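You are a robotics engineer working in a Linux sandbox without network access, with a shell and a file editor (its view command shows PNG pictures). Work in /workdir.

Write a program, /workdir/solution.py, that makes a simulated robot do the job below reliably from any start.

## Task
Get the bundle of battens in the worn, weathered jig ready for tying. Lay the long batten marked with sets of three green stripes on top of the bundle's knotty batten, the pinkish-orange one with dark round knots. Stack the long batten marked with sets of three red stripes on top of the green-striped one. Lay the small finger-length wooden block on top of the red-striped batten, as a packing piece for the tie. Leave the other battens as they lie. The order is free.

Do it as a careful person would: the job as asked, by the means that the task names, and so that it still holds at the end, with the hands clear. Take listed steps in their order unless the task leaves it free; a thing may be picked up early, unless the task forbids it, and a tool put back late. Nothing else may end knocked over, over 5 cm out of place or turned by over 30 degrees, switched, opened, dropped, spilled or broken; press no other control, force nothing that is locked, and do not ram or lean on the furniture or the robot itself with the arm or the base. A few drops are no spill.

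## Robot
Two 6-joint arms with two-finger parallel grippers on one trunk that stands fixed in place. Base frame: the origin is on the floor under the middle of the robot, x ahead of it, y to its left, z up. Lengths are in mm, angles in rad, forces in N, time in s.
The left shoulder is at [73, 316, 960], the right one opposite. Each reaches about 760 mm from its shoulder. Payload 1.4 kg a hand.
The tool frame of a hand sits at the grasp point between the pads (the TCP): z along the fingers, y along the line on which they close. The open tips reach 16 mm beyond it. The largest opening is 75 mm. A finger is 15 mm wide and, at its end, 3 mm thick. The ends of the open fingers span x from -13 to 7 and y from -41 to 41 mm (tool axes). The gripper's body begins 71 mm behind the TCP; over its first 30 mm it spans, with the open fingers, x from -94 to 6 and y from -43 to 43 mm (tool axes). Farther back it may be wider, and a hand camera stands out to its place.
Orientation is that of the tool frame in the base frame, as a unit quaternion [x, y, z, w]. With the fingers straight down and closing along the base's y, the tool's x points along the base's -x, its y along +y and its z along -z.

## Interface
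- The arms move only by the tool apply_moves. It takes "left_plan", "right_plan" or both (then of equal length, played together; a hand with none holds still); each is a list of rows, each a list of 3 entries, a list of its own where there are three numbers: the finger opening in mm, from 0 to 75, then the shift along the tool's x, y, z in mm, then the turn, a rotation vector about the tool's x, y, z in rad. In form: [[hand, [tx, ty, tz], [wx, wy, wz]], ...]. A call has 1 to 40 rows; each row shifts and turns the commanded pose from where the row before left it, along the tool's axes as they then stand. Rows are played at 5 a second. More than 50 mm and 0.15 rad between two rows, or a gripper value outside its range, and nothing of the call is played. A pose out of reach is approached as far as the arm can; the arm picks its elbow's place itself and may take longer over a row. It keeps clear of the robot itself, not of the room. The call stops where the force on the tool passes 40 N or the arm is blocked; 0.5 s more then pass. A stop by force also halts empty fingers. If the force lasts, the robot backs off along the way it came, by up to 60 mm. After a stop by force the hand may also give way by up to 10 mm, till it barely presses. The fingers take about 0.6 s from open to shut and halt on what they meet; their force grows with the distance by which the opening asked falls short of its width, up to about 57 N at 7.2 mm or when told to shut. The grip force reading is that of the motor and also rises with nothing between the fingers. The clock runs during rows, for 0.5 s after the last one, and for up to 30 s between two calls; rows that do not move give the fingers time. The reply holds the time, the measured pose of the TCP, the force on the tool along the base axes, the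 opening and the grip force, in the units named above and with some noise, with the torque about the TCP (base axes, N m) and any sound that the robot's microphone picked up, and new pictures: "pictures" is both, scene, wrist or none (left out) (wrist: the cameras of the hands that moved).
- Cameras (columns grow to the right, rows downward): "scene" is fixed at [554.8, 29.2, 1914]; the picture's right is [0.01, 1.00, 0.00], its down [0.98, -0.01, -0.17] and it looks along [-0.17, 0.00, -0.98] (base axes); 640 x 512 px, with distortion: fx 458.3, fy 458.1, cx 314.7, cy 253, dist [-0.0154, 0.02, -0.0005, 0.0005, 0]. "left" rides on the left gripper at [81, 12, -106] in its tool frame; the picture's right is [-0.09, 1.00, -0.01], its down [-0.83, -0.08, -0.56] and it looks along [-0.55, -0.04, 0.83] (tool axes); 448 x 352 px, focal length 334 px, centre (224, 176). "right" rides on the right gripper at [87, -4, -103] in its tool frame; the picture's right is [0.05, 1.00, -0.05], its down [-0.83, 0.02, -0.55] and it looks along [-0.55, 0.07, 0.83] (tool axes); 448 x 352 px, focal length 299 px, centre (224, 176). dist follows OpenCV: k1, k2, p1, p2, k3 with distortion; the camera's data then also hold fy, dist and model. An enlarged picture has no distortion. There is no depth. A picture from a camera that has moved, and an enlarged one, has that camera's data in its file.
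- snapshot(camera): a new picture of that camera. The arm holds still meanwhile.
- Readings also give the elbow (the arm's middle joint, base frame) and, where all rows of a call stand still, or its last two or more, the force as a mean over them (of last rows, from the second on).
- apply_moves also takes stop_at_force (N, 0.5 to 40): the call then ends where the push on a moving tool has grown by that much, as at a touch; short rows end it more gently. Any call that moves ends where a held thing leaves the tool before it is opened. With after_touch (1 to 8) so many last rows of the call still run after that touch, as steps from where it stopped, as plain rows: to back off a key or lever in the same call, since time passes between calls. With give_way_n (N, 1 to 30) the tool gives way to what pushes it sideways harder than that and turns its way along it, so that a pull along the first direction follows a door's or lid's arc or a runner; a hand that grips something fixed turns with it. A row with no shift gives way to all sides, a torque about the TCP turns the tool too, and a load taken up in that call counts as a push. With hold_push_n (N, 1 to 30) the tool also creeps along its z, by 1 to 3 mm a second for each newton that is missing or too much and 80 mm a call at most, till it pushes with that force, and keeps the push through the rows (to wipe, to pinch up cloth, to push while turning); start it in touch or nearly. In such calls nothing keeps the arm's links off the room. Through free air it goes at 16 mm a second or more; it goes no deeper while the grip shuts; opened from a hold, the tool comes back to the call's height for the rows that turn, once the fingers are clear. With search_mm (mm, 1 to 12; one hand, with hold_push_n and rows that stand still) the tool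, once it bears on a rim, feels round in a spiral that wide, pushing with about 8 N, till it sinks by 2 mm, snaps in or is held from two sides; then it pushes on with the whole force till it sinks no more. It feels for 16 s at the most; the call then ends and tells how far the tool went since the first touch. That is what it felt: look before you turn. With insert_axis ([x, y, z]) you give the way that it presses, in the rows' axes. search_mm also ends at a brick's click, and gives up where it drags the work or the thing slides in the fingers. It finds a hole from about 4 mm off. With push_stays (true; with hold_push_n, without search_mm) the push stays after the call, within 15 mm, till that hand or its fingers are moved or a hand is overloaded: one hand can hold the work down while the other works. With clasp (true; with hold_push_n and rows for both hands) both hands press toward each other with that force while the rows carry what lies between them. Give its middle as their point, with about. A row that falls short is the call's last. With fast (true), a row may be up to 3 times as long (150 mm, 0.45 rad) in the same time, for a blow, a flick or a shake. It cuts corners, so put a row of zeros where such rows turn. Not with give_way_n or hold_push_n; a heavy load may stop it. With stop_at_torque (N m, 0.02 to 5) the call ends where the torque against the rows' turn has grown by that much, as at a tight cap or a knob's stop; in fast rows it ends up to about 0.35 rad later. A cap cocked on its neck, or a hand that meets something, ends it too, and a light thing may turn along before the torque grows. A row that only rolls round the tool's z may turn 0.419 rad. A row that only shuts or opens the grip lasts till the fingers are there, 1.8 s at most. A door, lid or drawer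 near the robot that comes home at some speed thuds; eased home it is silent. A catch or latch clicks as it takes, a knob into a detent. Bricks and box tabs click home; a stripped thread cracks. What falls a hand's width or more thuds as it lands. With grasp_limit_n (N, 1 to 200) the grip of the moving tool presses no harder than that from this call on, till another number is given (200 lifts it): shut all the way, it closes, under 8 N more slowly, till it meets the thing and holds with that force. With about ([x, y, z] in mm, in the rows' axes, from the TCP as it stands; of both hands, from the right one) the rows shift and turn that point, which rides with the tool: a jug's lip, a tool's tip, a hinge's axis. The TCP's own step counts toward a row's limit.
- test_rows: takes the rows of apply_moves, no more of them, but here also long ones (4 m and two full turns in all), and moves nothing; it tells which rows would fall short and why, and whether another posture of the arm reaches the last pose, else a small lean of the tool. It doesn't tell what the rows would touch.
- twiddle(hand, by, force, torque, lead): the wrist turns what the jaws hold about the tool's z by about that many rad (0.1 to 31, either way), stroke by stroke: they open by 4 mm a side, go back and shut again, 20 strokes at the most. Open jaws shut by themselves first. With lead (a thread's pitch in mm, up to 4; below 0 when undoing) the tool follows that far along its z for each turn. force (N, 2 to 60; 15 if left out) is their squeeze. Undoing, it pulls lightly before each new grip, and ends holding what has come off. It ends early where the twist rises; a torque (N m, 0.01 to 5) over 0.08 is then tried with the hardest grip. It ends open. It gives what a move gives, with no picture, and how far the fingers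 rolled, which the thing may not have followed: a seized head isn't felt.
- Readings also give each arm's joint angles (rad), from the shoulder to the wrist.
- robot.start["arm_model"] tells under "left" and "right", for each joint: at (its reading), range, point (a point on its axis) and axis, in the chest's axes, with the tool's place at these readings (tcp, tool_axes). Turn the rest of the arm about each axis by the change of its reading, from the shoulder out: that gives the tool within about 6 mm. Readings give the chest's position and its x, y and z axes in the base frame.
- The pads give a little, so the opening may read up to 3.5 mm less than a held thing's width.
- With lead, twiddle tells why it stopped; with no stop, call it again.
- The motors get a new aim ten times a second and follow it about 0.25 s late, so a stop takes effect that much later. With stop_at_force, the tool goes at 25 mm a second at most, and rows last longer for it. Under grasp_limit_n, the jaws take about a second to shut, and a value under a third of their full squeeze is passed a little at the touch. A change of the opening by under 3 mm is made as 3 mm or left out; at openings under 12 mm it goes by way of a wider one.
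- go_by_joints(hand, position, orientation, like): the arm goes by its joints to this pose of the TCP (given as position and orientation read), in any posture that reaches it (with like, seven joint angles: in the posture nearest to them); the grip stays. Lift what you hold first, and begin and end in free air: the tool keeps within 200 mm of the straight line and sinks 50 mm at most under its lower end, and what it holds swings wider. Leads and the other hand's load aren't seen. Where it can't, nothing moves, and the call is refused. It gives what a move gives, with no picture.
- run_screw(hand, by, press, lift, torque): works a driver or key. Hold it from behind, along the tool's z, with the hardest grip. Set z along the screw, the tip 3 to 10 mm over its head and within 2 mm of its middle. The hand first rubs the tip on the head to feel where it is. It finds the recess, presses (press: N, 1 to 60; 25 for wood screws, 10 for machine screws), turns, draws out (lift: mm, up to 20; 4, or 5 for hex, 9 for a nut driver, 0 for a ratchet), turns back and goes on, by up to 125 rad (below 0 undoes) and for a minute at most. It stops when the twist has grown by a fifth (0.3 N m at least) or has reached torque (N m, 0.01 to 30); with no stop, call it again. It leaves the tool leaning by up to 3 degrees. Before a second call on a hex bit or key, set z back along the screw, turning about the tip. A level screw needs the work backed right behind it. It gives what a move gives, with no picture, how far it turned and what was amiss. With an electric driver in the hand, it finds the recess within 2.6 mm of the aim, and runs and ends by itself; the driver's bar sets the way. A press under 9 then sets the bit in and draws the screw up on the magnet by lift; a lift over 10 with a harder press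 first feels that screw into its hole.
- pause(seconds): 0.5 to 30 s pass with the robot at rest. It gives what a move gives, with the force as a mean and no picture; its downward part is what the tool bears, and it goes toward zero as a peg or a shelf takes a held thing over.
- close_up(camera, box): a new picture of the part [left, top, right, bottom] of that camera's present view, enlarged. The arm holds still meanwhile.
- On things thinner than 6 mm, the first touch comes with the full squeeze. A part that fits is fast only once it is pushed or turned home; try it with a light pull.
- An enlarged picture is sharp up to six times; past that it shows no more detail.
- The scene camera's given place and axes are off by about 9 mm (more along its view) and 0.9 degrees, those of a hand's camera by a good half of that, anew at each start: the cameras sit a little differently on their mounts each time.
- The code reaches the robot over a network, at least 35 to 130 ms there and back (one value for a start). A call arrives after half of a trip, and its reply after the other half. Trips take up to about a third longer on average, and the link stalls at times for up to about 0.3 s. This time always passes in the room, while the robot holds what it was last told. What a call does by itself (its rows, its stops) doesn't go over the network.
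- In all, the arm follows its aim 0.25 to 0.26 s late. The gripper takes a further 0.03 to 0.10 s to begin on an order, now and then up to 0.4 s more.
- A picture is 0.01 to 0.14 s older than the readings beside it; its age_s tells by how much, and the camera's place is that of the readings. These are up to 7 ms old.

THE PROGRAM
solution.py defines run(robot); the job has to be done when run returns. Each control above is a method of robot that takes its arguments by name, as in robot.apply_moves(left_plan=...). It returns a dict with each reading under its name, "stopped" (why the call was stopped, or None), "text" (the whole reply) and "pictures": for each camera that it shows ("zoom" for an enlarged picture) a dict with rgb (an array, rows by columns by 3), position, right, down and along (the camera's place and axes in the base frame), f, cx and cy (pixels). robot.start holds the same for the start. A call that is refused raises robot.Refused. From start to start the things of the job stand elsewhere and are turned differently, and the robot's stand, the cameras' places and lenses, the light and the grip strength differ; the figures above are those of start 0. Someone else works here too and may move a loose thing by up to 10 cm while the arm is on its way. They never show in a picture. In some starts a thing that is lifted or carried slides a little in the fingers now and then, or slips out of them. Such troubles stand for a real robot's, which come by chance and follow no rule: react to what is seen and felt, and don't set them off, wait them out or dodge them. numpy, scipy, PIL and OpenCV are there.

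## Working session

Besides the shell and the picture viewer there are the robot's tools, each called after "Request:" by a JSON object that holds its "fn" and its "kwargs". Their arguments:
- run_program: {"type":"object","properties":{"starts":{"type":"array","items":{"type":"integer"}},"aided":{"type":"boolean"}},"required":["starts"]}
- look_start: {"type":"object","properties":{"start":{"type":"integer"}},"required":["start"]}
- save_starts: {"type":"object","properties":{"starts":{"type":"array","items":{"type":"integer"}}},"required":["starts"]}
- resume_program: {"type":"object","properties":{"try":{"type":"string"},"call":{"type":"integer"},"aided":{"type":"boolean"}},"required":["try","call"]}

Start 0 reads:
time_s: 0.0
left_position: [194.6, 524.6, 1019.8]
left_orientation: [-0.001, 1.0, 0.007, -0.001]
left_ft_force: [0.2, -0.7, -0.3]
left_moment: [0.03, 0.02, 0.0]
left_opening: 75.1
left_grip_force: 0.0
left_joint angles: [-0.894, 0.058, 0.0, 1.609, 1.464, 1.581, -0.89]
left_elbow: [82.0, 327.0, 1224.1]
right_position: [305.8, -302.3, 884.3]
right_orientation: [0.0, 1.0, -0.003, 0.001]
right_ft_force: [-1.5, -1.8, 0.5]
right_moment: [-0.03, -0.01, 0.01]
right_opening: 75.1
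right_grip_force: 0.0
right_joint angles: [-0.005, 0.138, 0.0, 2.066, 0.935, 1.576, -0.003]
right_elbow: [115.9, -300.2, 1220.9]
chest position: [-0.0, 0.0, 960.0]
chest axes: [[1.0, 0.0, 0.0], [0.0, 1.0, 0.0], [0.0, 0.0, 1.0]]
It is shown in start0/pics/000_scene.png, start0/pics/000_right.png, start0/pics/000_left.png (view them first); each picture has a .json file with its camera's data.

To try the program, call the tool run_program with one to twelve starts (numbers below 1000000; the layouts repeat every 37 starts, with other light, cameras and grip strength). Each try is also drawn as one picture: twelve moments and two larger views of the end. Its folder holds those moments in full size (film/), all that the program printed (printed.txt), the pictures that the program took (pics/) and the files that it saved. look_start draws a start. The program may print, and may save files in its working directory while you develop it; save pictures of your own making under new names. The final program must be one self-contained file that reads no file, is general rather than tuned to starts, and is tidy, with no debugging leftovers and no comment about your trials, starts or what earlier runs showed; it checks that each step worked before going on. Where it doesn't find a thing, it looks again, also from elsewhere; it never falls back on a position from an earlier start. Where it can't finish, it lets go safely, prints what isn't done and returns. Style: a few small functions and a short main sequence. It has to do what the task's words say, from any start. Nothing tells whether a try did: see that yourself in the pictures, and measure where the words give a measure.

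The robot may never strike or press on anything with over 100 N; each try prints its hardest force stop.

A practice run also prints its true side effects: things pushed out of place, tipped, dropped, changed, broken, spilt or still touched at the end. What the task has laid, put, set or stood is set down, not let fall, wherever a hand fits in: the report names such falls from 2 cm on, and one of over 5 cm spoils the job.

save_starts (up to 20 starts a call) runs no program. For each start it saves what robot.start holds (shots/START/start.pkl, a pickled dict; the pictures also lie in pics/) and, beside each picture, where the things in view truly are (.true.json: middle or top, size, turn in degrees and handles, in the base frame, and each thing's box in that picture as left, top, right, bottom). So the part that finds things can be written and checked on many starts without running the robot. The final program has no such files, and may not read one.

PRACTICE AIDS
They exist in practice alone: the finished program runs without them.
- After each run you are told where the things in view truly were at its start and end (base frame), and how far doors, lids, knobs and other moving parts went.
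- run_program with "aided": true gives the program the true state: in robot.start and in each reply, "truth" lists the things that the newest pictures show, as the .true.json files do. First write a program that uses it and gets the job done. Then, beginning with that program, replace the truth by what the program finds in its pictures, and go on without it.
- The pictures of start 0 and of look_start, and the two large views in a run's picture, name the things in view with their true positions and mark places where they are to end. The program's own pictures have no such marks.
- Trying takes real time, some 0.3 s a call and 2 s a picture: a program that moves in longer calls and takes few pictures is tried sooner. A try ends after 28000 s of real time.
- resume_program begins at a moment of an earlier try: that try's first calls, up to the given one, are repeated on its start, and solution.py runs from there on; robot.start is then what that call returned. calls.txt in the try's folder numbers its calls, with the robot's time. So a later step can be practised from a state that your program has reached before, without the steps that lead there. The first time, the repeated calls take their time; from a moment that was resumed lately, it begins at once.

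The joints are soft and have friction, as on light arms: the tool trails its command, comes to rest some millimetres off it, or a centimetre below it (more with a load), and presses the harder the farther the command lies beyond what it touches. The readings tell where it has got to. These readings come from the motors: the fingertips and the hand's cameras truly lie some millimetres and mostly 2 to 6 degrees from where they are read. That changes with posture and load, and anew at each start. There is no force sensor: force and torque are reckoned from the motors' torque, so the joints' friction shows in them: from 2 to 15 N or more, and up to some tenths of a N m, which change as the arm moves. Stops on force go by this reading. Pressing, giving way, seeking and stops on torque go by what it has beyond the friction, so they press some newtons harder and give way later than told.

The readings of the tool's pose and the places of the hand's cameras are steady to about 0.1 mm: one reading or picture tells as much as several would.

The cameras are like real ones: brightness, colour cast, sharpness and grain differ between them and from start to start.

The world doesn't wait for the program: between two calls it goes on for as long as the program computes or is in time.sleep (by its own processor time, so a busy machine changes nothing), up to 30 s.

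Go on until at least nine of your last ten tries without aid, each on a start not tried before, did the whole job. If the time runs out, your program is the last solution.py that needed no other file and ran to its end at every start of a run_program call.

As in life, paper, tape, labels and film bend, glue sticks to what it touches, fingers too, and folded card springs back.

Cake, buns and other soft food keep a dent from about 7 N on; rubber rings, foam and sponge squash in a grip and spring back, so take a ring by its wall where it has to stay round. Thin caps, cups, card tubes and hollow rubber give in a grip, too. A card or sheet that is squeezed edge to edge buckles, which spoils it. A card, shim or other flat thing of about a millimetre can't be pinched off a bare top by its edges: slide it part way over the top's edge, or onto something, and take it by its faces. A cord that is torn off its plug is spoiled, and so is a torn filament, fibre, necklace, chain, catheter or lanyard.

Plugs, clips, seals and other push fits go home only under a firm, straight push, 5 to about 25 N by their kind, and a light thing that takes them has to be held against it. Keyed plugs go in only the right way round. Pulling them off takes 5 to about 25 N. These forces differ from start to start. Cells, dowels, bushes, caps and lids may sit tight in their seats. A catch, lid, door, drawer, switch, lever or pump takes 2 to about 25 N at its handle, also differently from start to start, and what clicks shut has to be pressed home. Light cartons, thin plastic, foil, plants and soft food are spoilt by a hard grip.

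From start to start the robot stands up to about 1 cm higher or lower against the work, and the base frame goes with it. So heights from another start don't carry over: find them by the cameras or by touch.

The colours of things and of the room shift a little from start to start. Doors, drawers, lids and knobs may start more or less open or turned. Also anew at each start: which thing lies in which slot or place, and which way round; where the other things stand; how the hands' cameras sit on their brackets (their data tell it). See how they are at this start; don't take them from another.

```bash
cd /workdir; ls -laR . | head -50; cat start0/pics/*.json; nproc; python -c "import cv2, scipy, numpy; print(cv2.__version__, scipy.__version__, numpy.__version__)"
```

```text
.:
total 16
drwxr-xr-x  4 agent agent 4096 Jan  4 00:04 .
drwxr-xr-x 22 root  root  4096 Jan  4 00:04 ..
drwxr-xr-x  2 agent agent 4096 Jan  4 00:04 pics
drwxr-xr-x  3 agent agent 4096 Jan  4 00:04 start0

./pics:
total 8
drwxr-xr-x 2 agent agent 4096 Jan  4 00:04 .
drwxr-xr-x 4 agent agent 4096 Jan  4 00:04 ..

./start0:
total 12
drwxr-xr-x 3 agent agent 4096 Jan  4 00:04 .
drwxr-xr-x 4 agent agent 4096 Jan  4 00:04 ..
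drwxr-xr-x 2 agent agent 4096 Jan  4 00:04 pics

./start0/pics:
total 1000
drwxr-xr-x 2 agent agent   4096 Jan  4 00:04 .
drwxr-xr-x 3 agent agent   4096 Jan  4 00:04 ..
-rw-r--r-- 1 agent agent    197 Jan  1  1970 000_left.json
-rw-r--r-- 1 agent agent 238951 Jan  1  1970 000_left.png
-rw-r--r-- 1 agent agent    196 Jan  1  1970 000_right.json
-rw-r--r-- 1 agent agent 252080 Jan  1  1970 000_right.png
-rw-r--r-- 1 agent agent    268 Jan  1  1970 000_scene.json
-rw-r--r-- 1 agent agent 506449 Jan  1  1970 000_scene.png
{"position": [114.0, 534.5, 1125.3], "right": [0.0892, 0.9958, 0.0204], "down": [0.8285, -0.0855, 0.5535], "along": [0.5529, -0.0324, -0.8326], "f": 334.2, "cx": 224.0, "cy": 176.0, "age_s": 0.048}{"position": [218.5, -305.4, 986.6], "right": [-0.0505, 0.9977, 0.0459], "down": [0.8338, 0.0168, 0.5517], "along": [0.5497, 0.0661, -0.8328], "f": 299.2, "cx": 224.0, "cy": 176.0, "age_s": 0.016}{"position": [554.8, 29.2, 1914.0], "right": [0.0095, 1.0, 0.0], "down": [0.9846, -0.0094, -0.1747], "along": [-0.1747, 0.0017, -0.9846], "f": 458.3, "cx": 314.7, "cy": 253.0, "fy": 458.1, "dist": [-0.0154, 0.02, -0.0005, 0.0005, 0], "model": "radial", "age_s": 0.085}2
4.12.0 1.16.1 2.3.5
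```

View /workdir/start0/pics/000_scene.png

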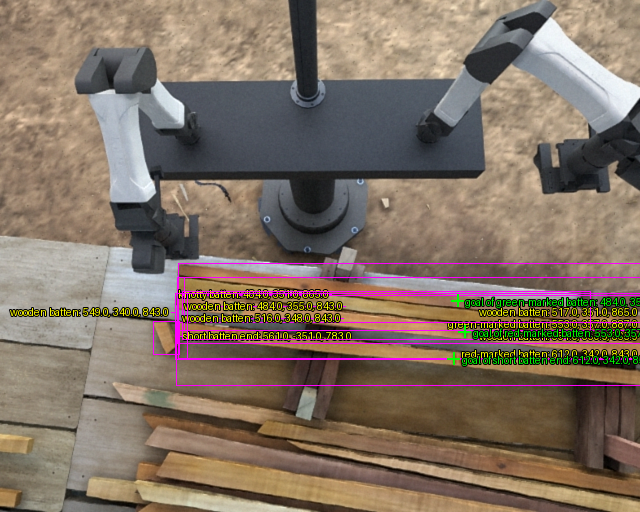

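View /workdir/start0/pics/000_right.png

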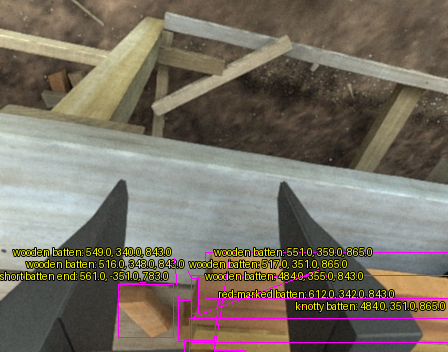

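View /workdir/start0/pics/000_left.png

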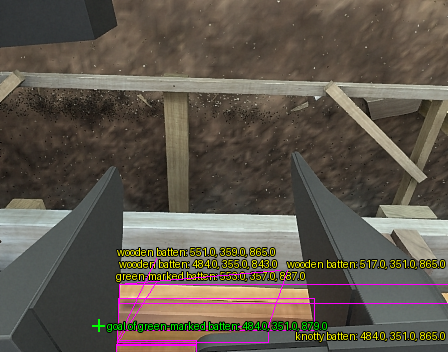

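Request:
{"fn": "save_starts", "kwargs": {"starts": [0,1,2,3,4,5,6,7,8,9,10,11,12,13,14,15,16,17,18,19]}}

```text
shots/0: start.pkl, pics/000_scene.true.json, pics/000_right.true.json, pics/000_left.true.json
shots/1: start.pkl, pics/000_scene.true.json, pics/000_right.true.json, pics/000_left.true.json
shots/2: start.pkl, pics/000_scene.true.json, pics/000_right.true.json, pics/000_left.true.json
shots/3: start.pkl, pics/000_scene.true.json, pics/000_right.true.json, pics/000_left.true.json
shots/4: start.pkl, pics/000_scene.true.json, pics/000_right.true.json, pics/000_left.true.json
shots/5: start.pkl, pics/000_scene.true.json, pics/000_right.true.json, pics/000_left.true.json
shots/6: start.pkl, pics/000_scene.true.json, pics/000_right.true.json, pics/000_left.true.json
shots/7: start.pkl, pics/000_scene.true.json, pics/000_right.true.json, pics/000_left.true.json
shots/8: start.pkl, pics/000_scene.true.json, pics/000_right.true.json, pics/000_left.true.json
shots/9: start.pkl, pics/000_scene.true.json, pics/000_right.true.json, pics/000_left.true.json
shots/10: start.pkl, pics/000_scene.true.json, pics/000_right.true.json, pics/000_left.true.json
shots/11: start.pkl, pics/000_scene.true.json, pics/000_right.true.json, pics/000_left.true.json
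shots/12: start.pkl, pics/000_scene.true.json, pics/000_right.true.json, pics/000_left.true.json
shots/13: start.pkl, pics/000_scene.true.json, pics/000_right.true.json, pics/000_left.true.json
shots/14: start.pkl, pics/000_scene.true.json, pics/000_right.true.json, pics/000_left.true.json
shots/15: start.pkl, pics/000_scene.true.json, pics/000_right.true.json, pics/000_left.true.json
shots/16: start.pkl, pics/000_scene.true.json, pics/000_right.true.json, pics/000_left.true.json
shots/17: start.pkl, pics/000_scene.true.json, pics/000_right.true.json, pics/000_left.true.json
shots/18: start.pkl, pics/000_scene.true.json, pics/000_right.true.json, pics/000_left.true.json
shots/19: start.pkl, pics/000_scene.true.json, pics/000_right.true.json, pics/000_left.true.json
```

Request:
{"fn": "save_starts", "kwargs": {"starts": [20,21,22,23,24,25,26,27,28,29,30,31,32,33,34,35,36,37,38,39]}}

```text
shots/20: start.pkl, pics/000_scene.true.json, pics/000_right.true.json, pics/000_left.true.json
shots/21: start.pkl, pics/000_scene.true.json, pics/000_right.true.json, pics/000_left.true.json
shots/22: start.pkl, pics/000_scene.true.json, pics/000_right.true.json, pics/000_left.true.json
shots/23: start.pkl, pics/000_scene.true.json, pics/000_right.true.json, pics/000_left.true.json
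shots/24: start.pkl, pics/000_scene.true.json, pics/000_right.true.json, pics/000_left.true.json
shots/25: start.pkl, pics/000_scene.true.json, pics/000_right.true.json, pics/000_left.true.json
shots/26: start.pkl, pics/000_scene.true.json, pics/000_right.true.json, pics/000_left.true.json
shots/27: start.pkl, pics/000_scene.true.json, pics/000_right.true.json, pics/000_left.true.json
shots/28: start.pkl, pics/000_scene.true.json, pics/000_right.true.json, pics/000_left.true.json
shots/29: start.pkl, pics/000_scene.true.json, pics/000_right.true.json, pics/000_left.true.json
shots/30: start.pkl, pics/000_scene.true.json, pics/000_right.true.json, pics/000_left.true.json
shots/31: start.pkl, pics/000_scene.true.json, pics/000_right.true.json, pics/000_left.true.json
shots/32: start.pkl, pics/000_scene.true.json, pics/000_right.true.json, pics/000_left.true.json
shots/33: start.pkl, pics/000_scene.true.json, pics/000_right.true.json, pics/000_left.true.json
shots/34: start.pkl, pics/000_scene.true.json, pics/000_right.true.json, pics/000_left.true.json
shots/35: start.pkl, pics/000_scene.true.json, pics/000_right.true.json, pics/000_left.true.json
shots/36: start.pkl, pics/000_scene.true.json, pics/000_right.true.json, pics/000_left.true.json
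shots/37: start.pkl, pics/000_scene.true.json, pics/000_right.true.json, pics/000_left.true.json
shots/38: start.pkl, pics/000_scene.true.json, pics/000_right.true.json, pics/000_left.true.json
start 39: the simulator could not run this start; take another
```

```bash
cd /workdir; ls shots/0/pics; cat shots/0/pics/000_scene.true.json; echo; python -c "
import pickle
d=pickle.load(open('shots/0/start.pkl','rb'))
for k,v in d.items():
    if k!='pictures': print(k,':',v)
for k,v in d['pictures'].items(): print(k,{a:(b if a!='rgb' else b.shape) for a,b in v.items()})
"
```

```text
000_left.json
000_left.png
000_left.true.json
000_right.json
000_right.png
000_right.true.json
000_scene.json
000_scene.png
000_scene.true.json
{"time_s": 0.0, "things": [{"name": "green-marked batten", "centre": [553.0, 357.0, 887.0], "size": [1300.0, 32.0, 22.0], "yaw": -96.0, "tilt": 0, "foot_top_z": [876.0, 898.0], "box": [178, 295, 641, 358]}, {"name": "knotty batten", "centre": [484.0, 351.0, 865.0], "size": [1314.0, 32.0, 22.0], "yaw": -97.0, "tilt": 0, "foot_top_z": [854.0, 876.0], "box": [178, 263, 641, 330]}, {"name": "red-marked batten", "centre": [612.0, 342.0, 843.0], "size": [1300.0, 32.0, 22.0], "yaw": -96.0, "tilt": 0, "foot_top_z": [832.0, 854.0], "box": [176, 322, 641, 385]}, {"name": "short batten end", "centre": [561.0, -351.0, 783.0], "size": [84.0, 32.0, 22.0], "yaw": 26.0, "tilt": 0, "foot_top_z": [772.0, 794.0], "box": [153, 321, 179, 354]}, {"name": "wooden batten", "centre": [484.0, 355.0, 843.0], "size": [1302.0, 32.0, 22.0], "yaw": -97.0, "tilt": 0, "foot_top_z": [832.0, 854.0], "box": [184, 277, 641, 330]}, {"name": "wooden batten", "centre": [517.0, 351.0, 865.0], "size": [1313.0, 32.0, 22.0], "yaw": -97.0, "tilt": 0, "foot_top_z": [854.0, 876.0], "box": [177, 277,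 641, 343]}, {"name": "wooden batten", "centre": [516.0, 348.0, 843.0], "size": [1306.0, 32.0, 22.0], "yaw": -97.0, "tilt": 0, "foot_top_z": [832.0, 854.0], "box": [182, 291, 590, 339]}, {"name": "wooden batten", "centre": [551.0, 359.0, 865.0], "size": [1283.0, 32.0, 22.0], "yaw": -97.0, "tilt": 0, "foot_top_z": [854.0, 876.0], "box": [187, 293, 640, 358]}, {"name": "wooden batten", "centre": [549.0, 340.0, 843.0], "size": [1310.0, 32.0, 22.0], "yaw": -97.0, "tilt": 0, "foot_top_z": [832.0, 854.0], "box": [175, 293, 641, 359]}]}
stopped : None
text : time_s: 0.0
left_position: [194.6, 524.6, 1019.8]
left_orientation: [-0.001, 1.0, 0.007, -0.001]
left_ft_force: [0.2, -0.7, -0.3]
left_moment: [0.03, 0.02, 0.0]
left_opening: 75.1
left_grip_force: 0.0
left_joint angles: [-0.894, 0.058, 0.0, 1.609, 1.464, 1.581, -0.89]
left_elbow: [82.0, 327.0, 1224.1]
right_position: [305.8, -302.3, 884.3]
right_orientation: [0.0, 1.0, -0.003, 0.001]
right_ft_force: [-1.5, -1.8, 0.5]
right_moment: [-0.03, -0.01, 0.01]
right_opening: 75.1
right_grip_force: 0.0
right_joint angles: [-0.005, 0.138, 0.0, 2.066, 0.935, 1.576, -0.003]
right_elbow: [115.9, -300.2, 1220.9]
chest position: [-0.0, 0.0, 960.0]
chest axes: [[1.0, 0.0, 0.0], [0.0, 1.0, 0.0], [0.0, 0.0, 1.0]]
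time_s : 0.0
left_position : [194.6, 524.6, 1019.8]
left_orientation : [-0.001, 1.0, 0.007, -0.001]
left_ft_force : [0.2, -0.7, -0.3]
left_moment : [0.03, 0.02, 0.0]
left_opening : 75.1
left_grip_force : 0.0
left_joint angles : [-0.894, 0.058, 0.0, 1.609, 1.464, 1.581, -0.89]
left_elbow : [82.0, 327.0, 1224.1]
right_position : [305.8, -302.3, 884.3]
right_orientation : [0.0, 1.0, -0.003, 0.001]
right_ft_force : [-1.5, -1.8, 0.5]
right_moment : [-0.03, -0.01, 0.01]
right_opening : 75.1
right_grip_force : 0.0
right_joint angles : [-0.005, 0.138, 0.0, 2.066, 0.935, 1.576, -0.003]
right_elbow : [115.9, -300.2, 1220.9]
chest position : [-0.0, 0.0, 960.0]
chest axes : [[1.0, 0.0, 0.0], [0.0, 1.0, 0.0], [0.0, 0.0, 1.0]]
arm_model : {'left': {'at': [-0.89308, 0.05794, 0.0, 1.60937, 1.46503, 1.58127, -0.89082], 'range': [[-2.58309, 3.01942], [-1.53589, 2.05949], [0.0, 0.0], [0.03491, 3.05433], [-1.53589, 1.53589], [0.03491, 3.10669], [-2.05949, 2.05949]], 'point': [[60.0, 300.0, -40.9], [72.6, 315.6, 0.0], [72.6, 315.6, 0.0], [82.1, 327.5, 263.6], [238.7, 522.0, 299.6], [263.8, 553.3, 226.0], [239.0, 523.0, 190.4]], 'axis': [[0.0, 0.0, -1.0], [-0.779, 0.627, 0.0], [0.0, 0.0, 0.0], [-0.779, 0.627, 0.0], [-0.779, 0.627, 0.0], [0.627, 0.779, 0.0092], [0.0024, -0.0137, 0.9999]], 'slides': [False, False, False, False, False, False, False], 'tcp': [194.7, 524.7, 59.5], 'tool_axes': [[-1.0, -0.0024, 0.0023], [-0.0024, 0.9999, 0.0137], [-0.0024, 0.0137, -0.9999]]}, 'right': {'at': [-0.00454, 0.13875, 0.0, 2.06664, 0.93462, 1.57673, -0.00419], 'range': [[-2.58309, 3.01942], [-1.53589, 2.05949], [0.0, 0.0], [0.03491, 3.05433], [-1.53589, 1.53589], [0.03491, 3.10669], [-2.05949, 2.05949]], 'point': [[60.0, -300.0, -40.9], [80.0, -300.1, 0.0], [80.0, -300.1, 0.0], [116.5, -300.2, 261.5], [349.4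, -301.3, 164.6], [389.0, -301.5, 90.6], [349.6, -301.5, 55.3]], 'axis': [[0.0, 0.0, 1.0], [0.0045, 1.0, 0.0], [0.0, 0.0, 0.0], [0.0045, 1.0, 0.0], [0.0045, 1.0, 0.0], [-1.0, 0.0045, -0.0017], [0.0016, -0.006, -1.0]], 'slides': [False, False, False, False, False, False, False], 'tcp': [305.8, -302.3, -75.8], 'tool_axes': [[-1.0, 0.0003, -0.0016], [0.0003, 1.0, -0.006], [0.0016, -0.006, -1.0]]}}
scene {'position': array([ 554.8,   29.2, 1914. ]), 'right': array([0.0095, 1.    , 0.    ]), 'down': array([ 0.9846, -0.0094, -0.1747]), 'along': array([-0.1747,  0.0017, -0.9846]), 'f': 458.3, 'cx': 314.7, 'cy': 253.0, 'fy': 458.1, 'dist': array([-0.0154,  0.02  , -0.0005,  0.0005,  0.    ]), 'model': 'radial', 'age_s': 0.085, 'rgb': (512, 640, 3)}
right {'position': array([ 218.5, -305.4,  986.6]), 'right': array([-0.0505,  0.9977,  0.0459]), 'down': array([0.8338, 0.0168, 0.5517]), 'along': array([ 0.5497,  0.0661, -0.8328]), 'f': 299.2, 'cx': 224.0, 'cy': 176.0, 'age_s': 0.016, 'rgb': (352, 448, 3)}
left {'position': array([ 114. ,  534.5, 1125.3]), 'right': array([0.0892, 0.9958, 0.0204]), 'down': array([ 0.8285, -0.0855,  0.5535]), 'along': array([ 0.5529, -0.0324, -0.8326]), 'f': 334.2, 'cx': 224.0, 'cy': 176.0, 'age_s': 0.048, 'rgb': (352, 448, 3)}
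```

```bash
cd /workdir; cat > dump.py <<'E'
import json,pickle,sys
for s in range(39):
    th={}
    d=pickle.load(open(f'shots/{s}/start.pkl','rb'))
    t=json.load(open(f'shots/{s}/pics/000_scene.true.json'))['things']
    print('==',s,'L',d['left_position'],'R',d['right_position'],'cam',d['pictures']['scene']['position'],d['pictures']['scene']['along'],d['pictures']['scene']['f'])
    for x in t:
        if x['name']!='wooden batten' or s<4: print('   ',x['name'],x['centre'],x['size'],x['yaw'],x['tilt'])
    print('   n',len(t))
E
python dump.py
python - <<'E'
from PIL import Image
for k in range(0,36,6):
    im=Image.new('RGB',(1920,1024))
    for i in range(6):
        im.paste(Image.open(f'/workdir/shots/{k+i}/pics/000_scene.png'),((i%3)*640,(i//3)*512))
    im.save(f'/workdir/pics/m{k}.png')
E
```

```text
== 0 L [194.6, 524.6, 1019.8] R [305.8, -302.3, 884.3] cam [ 554.8   29.2 1914. ] [-0.1747  0.0017 -0.9846] 458.3
    green-marked batten [553.0, 357.0, 887.0] [1300.0, 32.0, 22.0] -96.0 0
    knotty batten [484.0, 351.0, 865.0] [1314.0, 32.0, 22.0] -97.0 0
    red-marked batten [612.0, 342.0, 843.0] [1300.0, 32.0, 22.0] -96.0 0
    short batten end [561.0, -351.0, 783.0] [84.0, 32.0, 22.0] 26.0 0
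    wooden batten [484.0, 355.0, 843.0] [1302.0, 32.0, 22.0] -97.0 0
    wooden batten [517.0, 351.0, 865.0] [1313.0, 32.0, 22.0] -97.0 0
    wooden batten [516.0, 348.0, 843.0] [1306.0, 32.0, 22.0] -97.0 0
    wooden batten [551.0, 359.0, 865.0] [1283.0, 32.0, 22.0] -97.0 0
    wooden batten [549.0, 340.0, 843.0] [1310.0, 32.0, 22.0] -97.0 0
   n 9
== 1 L [158.4, 540.0, 1009.8] R [397.3, -297.3, 884.4] cam [ 447.1 -301.6 1917.1] [-0.0664  0.2751 -0.9591] 401.4
    green-marked batten [417.0, 445.0, 878.0] [1300.0, 32.0, 22.0] -84.0 0
    knotty batten [350.0, 426.0, 856.0] [1314.0, 32.0, 22.0] -85.0 0
    red-marked batten [477.0, 442.0, 834.0] [1300.0, 32.0, 22.0] -84.0 0
    short batten end [563.0, -429.0, 774.0] [84.0, 32.0, 22.0] 34.0 0
    wooden batten [349.0, 430.0, 834.0] [1302.0, 32.0, 22.0] -85.0 0
    wooden batten [382.0, 432.0, 856.0] [1313.0, 32.0, 22.0] -85.0 0
    wooden batten [382.0, 429.0, 834.0] [1306.0, 32.0, 22.0] -85.0 0
    wooden batten [414.0, 446.0, 856.0] [1283.0, 32.0, 22.0] -85.0 0
    wooden batten [415.0, 428.0, 834.0] [1310.0, 32.0, 22.0] -85.0 0
   n 9
== 2 L [272.5, 283.9, 1009.5] R [396.4, -297.1, 884.2] cam [ 529.   350.7 2146.7] [-0.0784 -0.2203 -0.9723] 673.5
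    green-marked batten [540.0, 398.0, 877.0] [1300.0, 32.0, 22.0] -91.0 0
    knotty batten [471.0, 386.0, 855.0] [1314.0, 32.0, 22.0] -92.0 0
    red-marked batten [600.0, 388.0, 833.0] [1300.0, 32.0, 22.0] -91.0 0
    short batten end [546.0, -314.0, 773.0] [84.0, 32.0, 22.0] 98.0 0
    wooden batten [471.0, 390.0, 833.0] [1302.0, 32.0, 22.0] -92.0 0
    wooden batten [504.0, 389.0, 855.0] [1313.0, 32.0, 22.0] -92.0 0
    wooden batten [504.0, 386.0, 833.0] [1306.0, 32.0, 22.0] -92.0 0
    wooden batten [537.0, 400.0, 855.0] [1283.0, 32.0, 22.0] -92.0 0
    wooden batten [537.0, 381.0, 833.0] [1310.0, 32.0, 22.0] -92.0 0
   n 9
== 3 L [204.7, 519.0, 1019.0] R [306.1, -302.3, 884.3] cam [ 350.8  196.3 1985.5] [ 0.0848 -0.2467 -0.9654] 403.0
    green-marked batten [516.0, 354.0, 886.0] [1300.0, 32.0, 22.0] -93.0 0
    knotty batten [447.0, 344.0, 864.0] [1314.0, 32.0, 22.0] -93.0 0
    red-marked batten [585.0, 359.0, 842.0] [1300.0, 32.0, 22.0] -94.0 0
    short batten end [491.0, -576.0, 782.0] [84.0, 32.0, 22.0] -101.0 0
    wooden batten [447.0, 348.0, 842.0] [1302.0, 32.0, 22.0] -93.0 0
    wooden batten [480.0, 346.0, 864.0] [1313.0, 32.0, 22.0] -93.0 0
    wooden batten [480.0, 342.0, 842.0] [1306.0, 32.0, 22.0] -93.0 0
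    wooden batten [513.0, 355.0, 864.0] [1283.0, 32.0, 22.0] -93.0 0
    wooden batten [512.0, 337.0, 842.0] [1310.0, 32.0, 22.0] -93.0 0
   n 9
== 4 L [176.7, 527.3, 1014.7] R [397.0, -302.9, 885.6] cam [ 524.2  -29.2 1952.5] [-0.1683  0.0173 -0.9856] 442.9
    green-marked batten [511.0, 414.0, 881.0] [1300.0, 32.0, 22.0] -92.0 0
    knotty batten [442.0, 403.0, 859.0] [1314.0, 32.0, 22.0] -92.0 0
    red-marked batten [570.0, 404.0, 837.0] [1300.0, 32.0, 22.0] -92.0 0
    short batten end [506.0, -468.0, 777.0] [84.0, 32.0, 22.0] -27.0 0
   n 9
== 5 L [165.5, 536.2, 1026.8] R [305.1, -302.4, 884.2] cam [ 733.1 -610.8 1419.5] [-0.4317  0.679  -0.5938] 497.9
    green-marked batten [496.0, 392.0, 894.0] [1300.0, 32.0, 22.0] -90.0 0
    knotty batten [428.0, 379.0, 872.0] [1314.0, 32.0, 22.0] -91.0 0
    red-marked batten [556.0, 383.0, 850.0] [1300.0, 32.0, 22.0] -90.0 0
    short batten end [495.0, -254.0, 790.0] [84.0, 32.0, 22.0] 24.0 0
   n 9
== 6 L [185.6, 526.3, 1034.0] R [306.6, -301.6, 884.3] cam [  186.7 -1029.5  1606.8] [ 0.1285  0.8263 -0.5484] 674.3
    green-marked batten [531.0, 343.0, 882.0] [1300.0, 32.0, 22.0] -96.0 0
    knotty batten [462.0, 338.0, 860.0] [1314.0, 32.0, 22.0] -97.0 0
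    red-marked batten [590.0, 328.0, 838.0] [1300.0, 32.0, 22.0] -96.0 0
    short batten end [417.0, -297.0, 778.0] [84.0, 32.0, 22.0] 78.0 0
   n 9
== 7 L [156.9, 543.3, 1013.7] R [397.2, -300.9, 884.1] cam [ 471.5  -91.4 1976.8] [-0.1042  0.1068 -0.9888] 397.7
    green-marked batten [491.0, 482.0, 881.0] [1300.0, 32.0, 22.0] -87.0 0
    knotty batten [423.0, 465.0, 859.0] [1314.0, 32.0, 22.0] -87.0 0
    red-marked batten [551.0, 477.0, 837.0] [1300.0, 32.0, 22.0] -87.0 0
    short batten end [516.0, -461.0, 777.0] [84.0, 32.0, 22.0] 141.0 0
   n 9
== 8 L [261.8, 292.0, 1024.5] R [398.4, -299.7, 885.4] cam [ 557.7  193.7 1850. ] [-0.0841 -0.0569 -0.9948] 578.5
    green-marked batten [564.0, 407.0, 892.0] [1300.0, 32.0, 22.0] -95.0 0
    knotty batten [494.0, 401.0, 870.0] [1314.0, 32.0, 22.0] -96.0 0
    red-marked batten [623.0, 393.0, 848.0] [1300.0, 32.0, 22.0] -95.0 0
    short batten end [464.0, -318.0, 788.0] [84.0, 32.0, 22.0] -178.0 0
   n 9
== 9 L [237.1, 312.6, 1015.7] R [398.2, -301.2, 884.2] cam [ 182.6 -339.6 2201.6] [ 0.0944  0.2695 -0.9584] 484.3
    green-marked batten [484.0, 441.0, 883.0] [1300.0, 32.0, 22.0] -91.0 0
    knotty batten [416.0, 429.0, 861.0] [1314.0, 32.0, 22.0] -91.0 0
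    red-marked batten [544.0, 431.0, 839.0] [1300.0, 32.0, 22.0] -91.0 0
    short batten end [382.0, -361.0, 779.0] [84.0, 32.0, 22.0] 76.0 0
   n 9
== 10 L [166.3, 536.2, 1015.1] R [397.4, -301.6, 884.1] cam [ 572.3  -86.7 1988.5] [-0.2112  0.0561 -0.9758] 432.9
    green-marked batten [491.0, 452.0, 883.0] [1300.0, 32.0, 22.0] -85.0 0
    knotty batten [424.0, 433.0, 861.0] [1314.0, 32.0, 22.0] -86.0 0
    red-marked batten [552.0, 448.0, 839.0] [1300.0, 32.0, 22.0] -85.0 0
    short batten end [502.0, -524.0, 779.0] [84.0, 32.0, 22.0] 48.0 0
   n 9
== 11 L [178.0, 537.7, 1023.5] R [398.8, -302.9, 885.1] cam [ 392.4  167.5 1957.3] [ 0.0189 -0.139  -0.9901] 439.0
    green-marked batten [497.0, 421.0, 890.0] [1300.0, 32.0, 22.0] -92.0 0
    knotty batten [428.0, 410.0, 868.0] [1314.0, 32.0, 22.0] -92.0 0
    red-marked batten [644.0, 375.0, 846.0] [1300.0, 32.0, 22.0] -93.0 0
    short batten end [376.0, -390.0, 786.0] [84.0, 32.0, 22.0] -30.0 0
   n 9
== 12 L [186.3, 526.9, 1024.2] R [308.1, -302.5, 884.5] cam [ 665.6 -156.5 1862.8] [-0.3151  0.1552 -0.9363] 484.8
    green-marked batten [528.0, 367.0, 890.0] [1300.0, 32.0, 22.0] -95.0 0
    knotty batten [459.0, 360.0, 868.0] [1314.0, 32.0, 22.0] -96.0 0
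    red-marked batten [587.0, 352.0, 846.0] [1300.0, 32.0, 22.0] -95.0 0
    short batten end [443.0, -379.0, 786.0] [84.0, 32.0, 22.0] -5.0 0
   n 9
== 13 L [162.4, 537.6, 1023.2] R [303.8, -301.5, 884.4] cam [ 542.8 -250.9 1938.7] [-0.2018  0.2012 -0.9585] 438.2
    green-marked batten [468.0, 378.0, 889.0] [1300.0, 32.0, 22.0] -90.0 0
    knotty batten [399.0, 365.0, 867.0] [1314.0, 32.0, 22.0] -91.0 0
    red-marked batten [557.0, 475.0, 845.0] [1300.0, 32.0, 22.0] -92.0 0
    short batten end [383.0, -469.0, 785.0] [84.0, 32.0, 22.0] -93.0 0
   n 9
== 14 L [157.8, 537.8, 1009.9] R [396.9, -301.4, 883.6] cam [  863.6 -1140.2  1930. ] [-0.2868  0.74   -0.6085] 674.3
    green-marked batten [505.0, 460.0, 878.0] [1300.0, 32.0, 22.0] -89.0 0
    knotty batten [436.0, 446.0, 856.0] [1314.0, 32.0, 22.0] -90.0 0
    red-marked batten [585.0, 493.0, 834.0] [1300.0, 32.0, 22.0] -87.0 0
    short batten end [486.0, -172.0, 774.0] [84.0, 32.0, 22.0] 53.0 0
   n 9
== 15 L [191.5, 522.7, 1022.9] R [397.3, -301.5, 884.8] cam [ 573.7 -114.2 1994.9] [-0.2517  0.0731 -0.965 ] 438.7
    green-marked batten [531.0, 411.0, 892.0] [1300.0, 32.0, 22.0] -95.0 0
    knotty batten [462.0, 405.0, 870.0] [1314.0, 32.0, 22.0] -96.0 0
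    red-marked batten [630.0, 350.0, 848.0] [1300.0, 32.0, 22.0] -96.0 0
    short batten end [377.0, -547.0, 788.0] [84.0, 32.0, 22.0] -37.0 0
   n 9
== 16 L [156.4, 543.7, 1018.5] R [396.3, -303.4, 884.0] cam [ 651.8  308.2 1846.5] [-0.2555 -0.2211 -0.9412] 475.6
    green-marked batten [459.0, 439.0, 887.0] [1300.0, 32.0, 22.0] -88.0 0
    knotty batten [391.0, 423.0, 865.0] [1314.0, 32.0, 22.0] -88.0 0
    red-marked batten [569.0, 452.0, 843.0] [1300.0, 32.0, 22.0] -89.0 0
    short batten end [509.0, -267.0, 783.0] [84.0, 32.0, 22.0] 73.0 0
   n 9
== 17 L [254.4, 300.4, 1017.6] R [396.9, -302.6, 884.7] cam [ 417.8  286.5 2210.9] [-0.0139 -0.164  -0.9864] 582.4
    green-marked batten [518.0, 443.0, 886.0] [1300.0, 32.0, 22.0] -92.0 0
    knotty batten [449.0, 433.0, 864.0] [1314.0, 32.0, 22.0] -93.0 0
    red-marked batten [578.0, 432.0, 842.0] [1300.0, 32.0, 22.0] -92.0 0
    short batten end [511.0, -320.0, 782.0] [84.0, 32.0, 22.0] 91.0 0
   n 9
== 18 L [286.9, 334.5, 1017.6] R [399.5, -303.5, 884.2] cam [ 187.7   53.1 1832.6] [ 0.2728  0.0302 -0.9616] 589.5
    green-marked batten [539.0, 417.0, 885.0] [1300.0, 32.0, 22.0] -90.0 0
    knotty batten [471.0, 404.0, 863.0] [1314.0, 32.0, 22.0] -91.0 0
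    red-marked batten [630.0, 445.0, 841.0] [1300.0, 32.0, 22.0] -90.0 0
    short batten end [426.0, -171.0, 781.0] [84.0, 32.0, 22.0] -130.0 0
   n 9
== 19 L [159.3, 547.0, 1021.6] R [393.3, -303.3, 883.9] cam [ 637.4   77.6 1881.1] [-0.3295  0.0098 -0.9441] 494.8
    green-marked batten [429.0, 463.0, 889.0] [1300.0, 32.0, 22.0] -83.0 0
    knotty batten [363.0, 442.0, 867.0] [1314.0, 32.0, 22.0] -84.0 0
    red-marked batten [490.0, 461.0, 845.0] [1300.0, 32.0, 22.0] -83.0 0
    short batten end [471.0, -318.0, 785.0] [84.0, 32.0, 22.0] -3.0 0
   n 9
== 20 L [262.4, 296.0, 1013.6] R [396.4, -302.3, 883.6] cam [ 245.8 -310.7 1854.1] [ 0.14    0.2931 -0.9458] 361.9
    green-marked batten [476.0, 456.0, 881.0] [1300.0, 32.0, 22.0] -86.0 0
    knotty batten [409.0, 439.0, 859.0] [1314.0, 32.0, 22.0] -87.0 0
    red-marked batten [537.0, 451.0, 837.0] [1300.0, 32.0, 22.0] -86.0 0
    short batten end [473.0, -396.0, 777.0] [84.0, 32.0, 22.0] 70.0 0
   n 8
== 21 L [157.7, 538.0, 1013.9] R [395.4, -299.1, 884.1] cam [ 526.7  112.8 1927.3] [-0.0337 -0.0275 -0.9991] 495.3
    green-marked batten [525.0, 460.0, 881.0] [1300.0, 32.0, 22.0] -87.0 0
    knotty batten [457.0, 444.0, 859.0] [1314.0, 32.0, 22.0] -88.0 0
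    red-marked batten [632.0, 495.0, 837.0] [1300.0, 32.0, 22.0] -84.0 0
    short batten end [542.0, -304.0, 777.0] [84.0, 32.0, 22.0] 55.0 0
   n 9
== 22 L [267.7, 321.8, 1024.8] R [396.4, -303.2, 884.2] cam [ 197.5  473.4 2081.7] [ 0.1804 -0.3596 -0.9155] 674.3
    green-marked batten [550.0, 382.0, 892.0] [1300.0, 32.0, 22.0] -91.0 0
    knotty batten [482.0, 370.0, 870.0] [1314.0, 32.0, 22.0] -92.0 0
    red-marked batten [622.0, 292.0, 848.0] [1300.0, 32.0, 22.0] -91.0 0
    short batten end [427.0, -240.0, 788.0] [84.0, 32.0, 22.0] 96.0 0
   n 9
== 23 L [162.6, 541.3, 1033.6] R [396.7, -303.3, 883.7] cam [ 548.5 -201.7 1953.7] [-0.0932  0.1645 -0.982 ] 399.2
    green-marked batten [476.0, 453.0, 875.0] [1300.0, 32.0, 22.0] -90.0 0
    knotty batten [407.0, 439.0, 853.0] [1314.0, 32.0, 22.0] -90.0 0
    red-marked batten [536.0, 445.0, 831.0] [1300.0, 32.0, 22.0] -90.0 0
    short batten end [640.0, -441.0, 771.0] [84.0, 32.0, 22.0] -167.0 0
   n 9
== 24 L [189.5, 524.7, 1024.1] R [307.5, -303.1, 884.4] cam [ 255.6   -9.9 2046.1] [ 0.0346 -0.0468 -0.9983] 374.3
    green-marked batten [482.0, 394.0, 891.0] [1300.0, 32.0, 22.0] -93.0 0
    knotty batten [413.0, 385.0, 869.0] [1314.0, 32.0, 22.0] -94.0 0
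    red-marked batten [541.0, 382.0, 847.0] [1300.0, 32.0, 22.0] -93.0 0
    short batten end [361.0, -654.0, 787.0] [84.0, 32.0, 22.0] 123.0 0
   n 9
== 25 L [195.9, 523.9, 1010.2] R [270.6, -41.0, 1011.1] cam [ 114.2  130.2 1957.1] [ 0.1836 -0.1789 -0.9666] 471.3
    green-marked batten [490.0, 360.0, 878.0] [1300.0, 32.0, 22.0] -96.0 0
    knotty batten [420.0, 354.0, 856.0] [1314.0, 32.0, 22.0] -96.0 0
    red-marked batten [549.0, 346.0, 834.0] [1300.0, 32.0, 22.0] -96.0 0
    short batten end [332.0, -556.0, 774.0] [84.0, 32.0, 22.0] 29.0 0
   n 8
== 26 L [312.5, 409.5, 1012.5] R [397.6, -298.6, 884.5] cam [ 175.9 -144.8 1795.1] [ 0.3343  0.2322 -0.9134] 502.0
    green-marked batten [476.0, 432.0, 879.0] [1300.0, 32.0, 22.0] -83.0 0
    knotty batten [410.0, 412.0, 857.0] [1314.0, 32.0, 22.0] -84.0 0
    red-marked batten [537.0, 431.0, 835.0] [1300.0, 32.0, 22.0] -83.0 0
    short batten end [711.0, -272.0, 775.0] [84.0, 32.0, 22.0] 10.0 0
   n 9
== 27 L [161.9, 536.7, 1015.2] R [397.1, -302.7, 882.1] cam [ 320.2 -343.8 1928.5] [ 0.0399  0.2714 -0.9617] 368.1
    green-marked batten [488.0, 441.0, 882.0] [1300.0, 32.0, 22.0] -91.0 0
    knotty batten [419.0, 429.0, 860.0] [1314.0, 32.0, 22.0] -91.0 0
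    red-marked batten [537.0, 456.0, 838.0] [1300.0, 32.0, 22.0] -91.0 0
    short batten end [489.0, -494.0, 778.0] [84.0, 32.0, 22.0] -14.0 0
   n 9
== 28 L [178.0, 538.3, 1009.2] R [397.6, -297.1, 884.5] cam [ 522.2  -28.9 1899.3] [ 0.0231  0.209  -0.9776] 387.1
    green-marked batten [487.0, 426.0, 877.0] [1300.0, 32.0, 22.0] -85.0 0
    knotty batten [420.0, 407.0, 855.0] [1314.0, 32.0, 22.0] -86.0 0
    red-marked batten [625.0, 359.0, 833.0] [1300.0, 32.0, 22.0] -87.0 0
    short batten end [641.0, -288.0, 773.0] [84.0, 32.0, 22.0] 179.0 0
   n 9
== 29 L [181.6, 526.1, 1024.4] R [305.4, -297.5, 884.5] cam [ 426.7  -85.9 1913.3] [ 0.0524  0.2154 -0.9751] 395.5
    green-marked batten [503.0, 357.0, 894.0] [1300.0, 32.0, 22.0] -92.0 0
    knotty batten [434.0, 347.0, 872.0] [1314.0, 32.0, 22.0] -93.0 0
    red-marked batten [563.0, 346.0, 850.0] [1300.0, 32.0, 22.0] -92.0 0
    short batten end [504.0, -332.0, 790.0] [84.0, 32.0, 22.0] -129.0 0
   n 9
== 30 L [164.5, 535.5, 1016.2] R [305.8, -302.7, 884.4] cam [ 796.   -58.  2200.1] [-0.3538  0.0535 -0.9338] 652.7
    green-marked batten [484.0, 408.0, 883.0] [1300.0, 32.0, 22.0] -90.0 0
    knotty batten [415.0, 395.0, 861.0] [1314.0, 32.0, 22.0] -90.0 0
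    red-marked batten [544.0, 399.0, 839.0] [1300.0, 32.0, 22.0] -90.0 0
    short batten end [421.0, -376.0, 779.0] [84.0, 32.0, 22.0] -154.0 0
   n 9
== 31 L [159.1, 537.0, 1023.7] R [396.1, -302.6, 884.2] cam [ 754.2   42.3 1810.6] [-0.3745  0.1267 -0.9185] 448.3
    green-marked batten [471.0, 453.0, 891.0] [1300.0, 32.0, 22.0] -85.0 0
    knotty batten [404.0, 434.0, 869.0] [1314.0, 32.0, 22.0] -85.0 0
    red-marked batten [569.0, 537.0, 847.0] [1300.0, 32.0, 22.0] -82.0 0
    short batten end [533.0, -157.0, 787.0] [84.0, 32.0, 22.0] -49.0 0
   n 8
== 32 L [269.7, 289.1, 1020.5] R [399.5, -303.2, 884.8] cam [ 524.6  293.4 1858.7] [-0.1676 -0.0976 -0.981 ] 487.6
    green-marked batten [418.0, 493.0, 888.0] [1300.0, 32.0, 22.0] -84.0 0
    knotty batten [352.0, 473.0, 866.0] [1314.0, 32.0, 22.0] -85.0 0
    red-marked batten [479.0, 491.0, 844.0] [1300.0, 32.0, 22.0] -84.0 0
    short batten end [494.0, -320.0, 784.0] [84.0, 32.0, 22.0] -60.0 0
   n 9
== 33 L [254.5, 302.1, 1022.4] R [396.3, -303.5, 884.1] cam [ 604.9 -390.7 2195.2] [-0.1504  0.2698 -0.9511] 566.1
    green-marked batten [507.0, 407.0, 890.0] [1300.0, 32.0, 22.0] -89.0 0
    knotty batten [439.0, 393.0, 868.0] [1314.0, 32.0, 22.0] -89.0 0
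    red-marked batten [608.0, 403.0, 846.0] [1300.0, 32.0, 22.0] -87.0 0
    short batten end [491.0, -417.0, 786.0] [84.0, 32.0, 22.0] 121.0 0
   n 9
== 34 L [240.8, 345.2, 1024.1] R [396.8, -303.1, 884.5] cam [ 127.  500. 1672.] [ 0.3299 -0.4452 -0.8325] 497.2
    green-marked batten [514.0, 419.0, 892.0] [1300.0, 32.0, 22.0] -88.0 0
    knotty batten [446.0, 404.0, 870.0] [1314.0, 32.0, 22.0] -89.0 0
    red-marked batten [607.0, 386.0, 848.0] [1300.0, 32.0, 22.0] -87.0 0
    short batten end [445.0, -292.0, 788.0] [84.0, 32.0, 22.0] -167.0 0
   n 9
== 35 L [253.2, 303.7, 1014.5] R [305.8, -301.9, 884.2] cam [ -31.4  -47.  2102.3] [ 0.4268  0.0872 -0.9001] 661.0
    green-marked batten [565.0, 368.0, 882.0] [1300.0, 32.0, 22.0] -96.0 0
    knotty batten [495.0, 362.0, 860.0] [1314.0, 32.0, 22.0] -97.0 0
    red-marked batten [697.0, 378.0, 838.0] [1300.0, 32.0, 22.0] -101.0 0
    short batten end [418.0, -215.0, 778.0] [84.0, 32.0, 22.0] 42.0 0
   n 9
== 36 L [255.2, 300.7, 1022.8] R [396.7, -299.1, 883.2] cam [ 349.4  153.8 1870.8] [ 0.0974 -0.0191 -0.9951] 527.4
    green-marked batten [490.0, 465.0, 890.0] [1300.0, 32.0, 22.0] -88.0 0
    knotty batten [421.0, 450.0, 868.0] [1314.0, 32.0, 22.0] -89.0 0
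    red-marked batten [550.0, 458.0, 846.0] [1300.0, 32.0, 22.0] -88.0 0
    short batten end [413.0, -242.0, 786.0] [84.0, 32.0, 22.0] 48.0 0
   n 9
== 37 L [283.4, 324.5, 1020.3] R [305.5, -298.2, 884.2] cam [ 380.2 -179.6 1843.4] [ 0.0488  0.1981 -0.979 ] 367.4
    green-marked batten [553.0, 357.0, 889.0] [1300.0, 32.0, 22.0] -96.0 0
    knotty batten [484.0, 351.0, 867.0] [1314.0, 32.0, 22.0] -97.0 0
    red-marked batten [612.0, 342.0, 845.0] [1300.0, 32.0, 22.0] -96.0 0
    short batten end [561.0, -351.0, 785.0] [84.0, 32.0, 22.0] 26.0 0
   n 9
== 38 L [157.3, 544.2, 1026.9] R [397.2, -301.8, 884.2] cam [ 367.7 -212.7 2323.5] [-0.0178  0.1561 -0.9876] 515.8
    green-marked batten [417.0, 445.0, 895.0] [1300.0, 32.0, 22.0] -84.0 0
    knotty batten [350.0, 426.0, 873.0] [1314.0, 32.0, 22.0] -85.0 0
    red-marked batten [477.0, 442.0, 851.0] [1300.0, 32.0, 22.0] -84.0 0
    short batten end [563.0, -429.0, 791.0] [84.0, 32.0, 22.0] 34.0 0
   n 9
```

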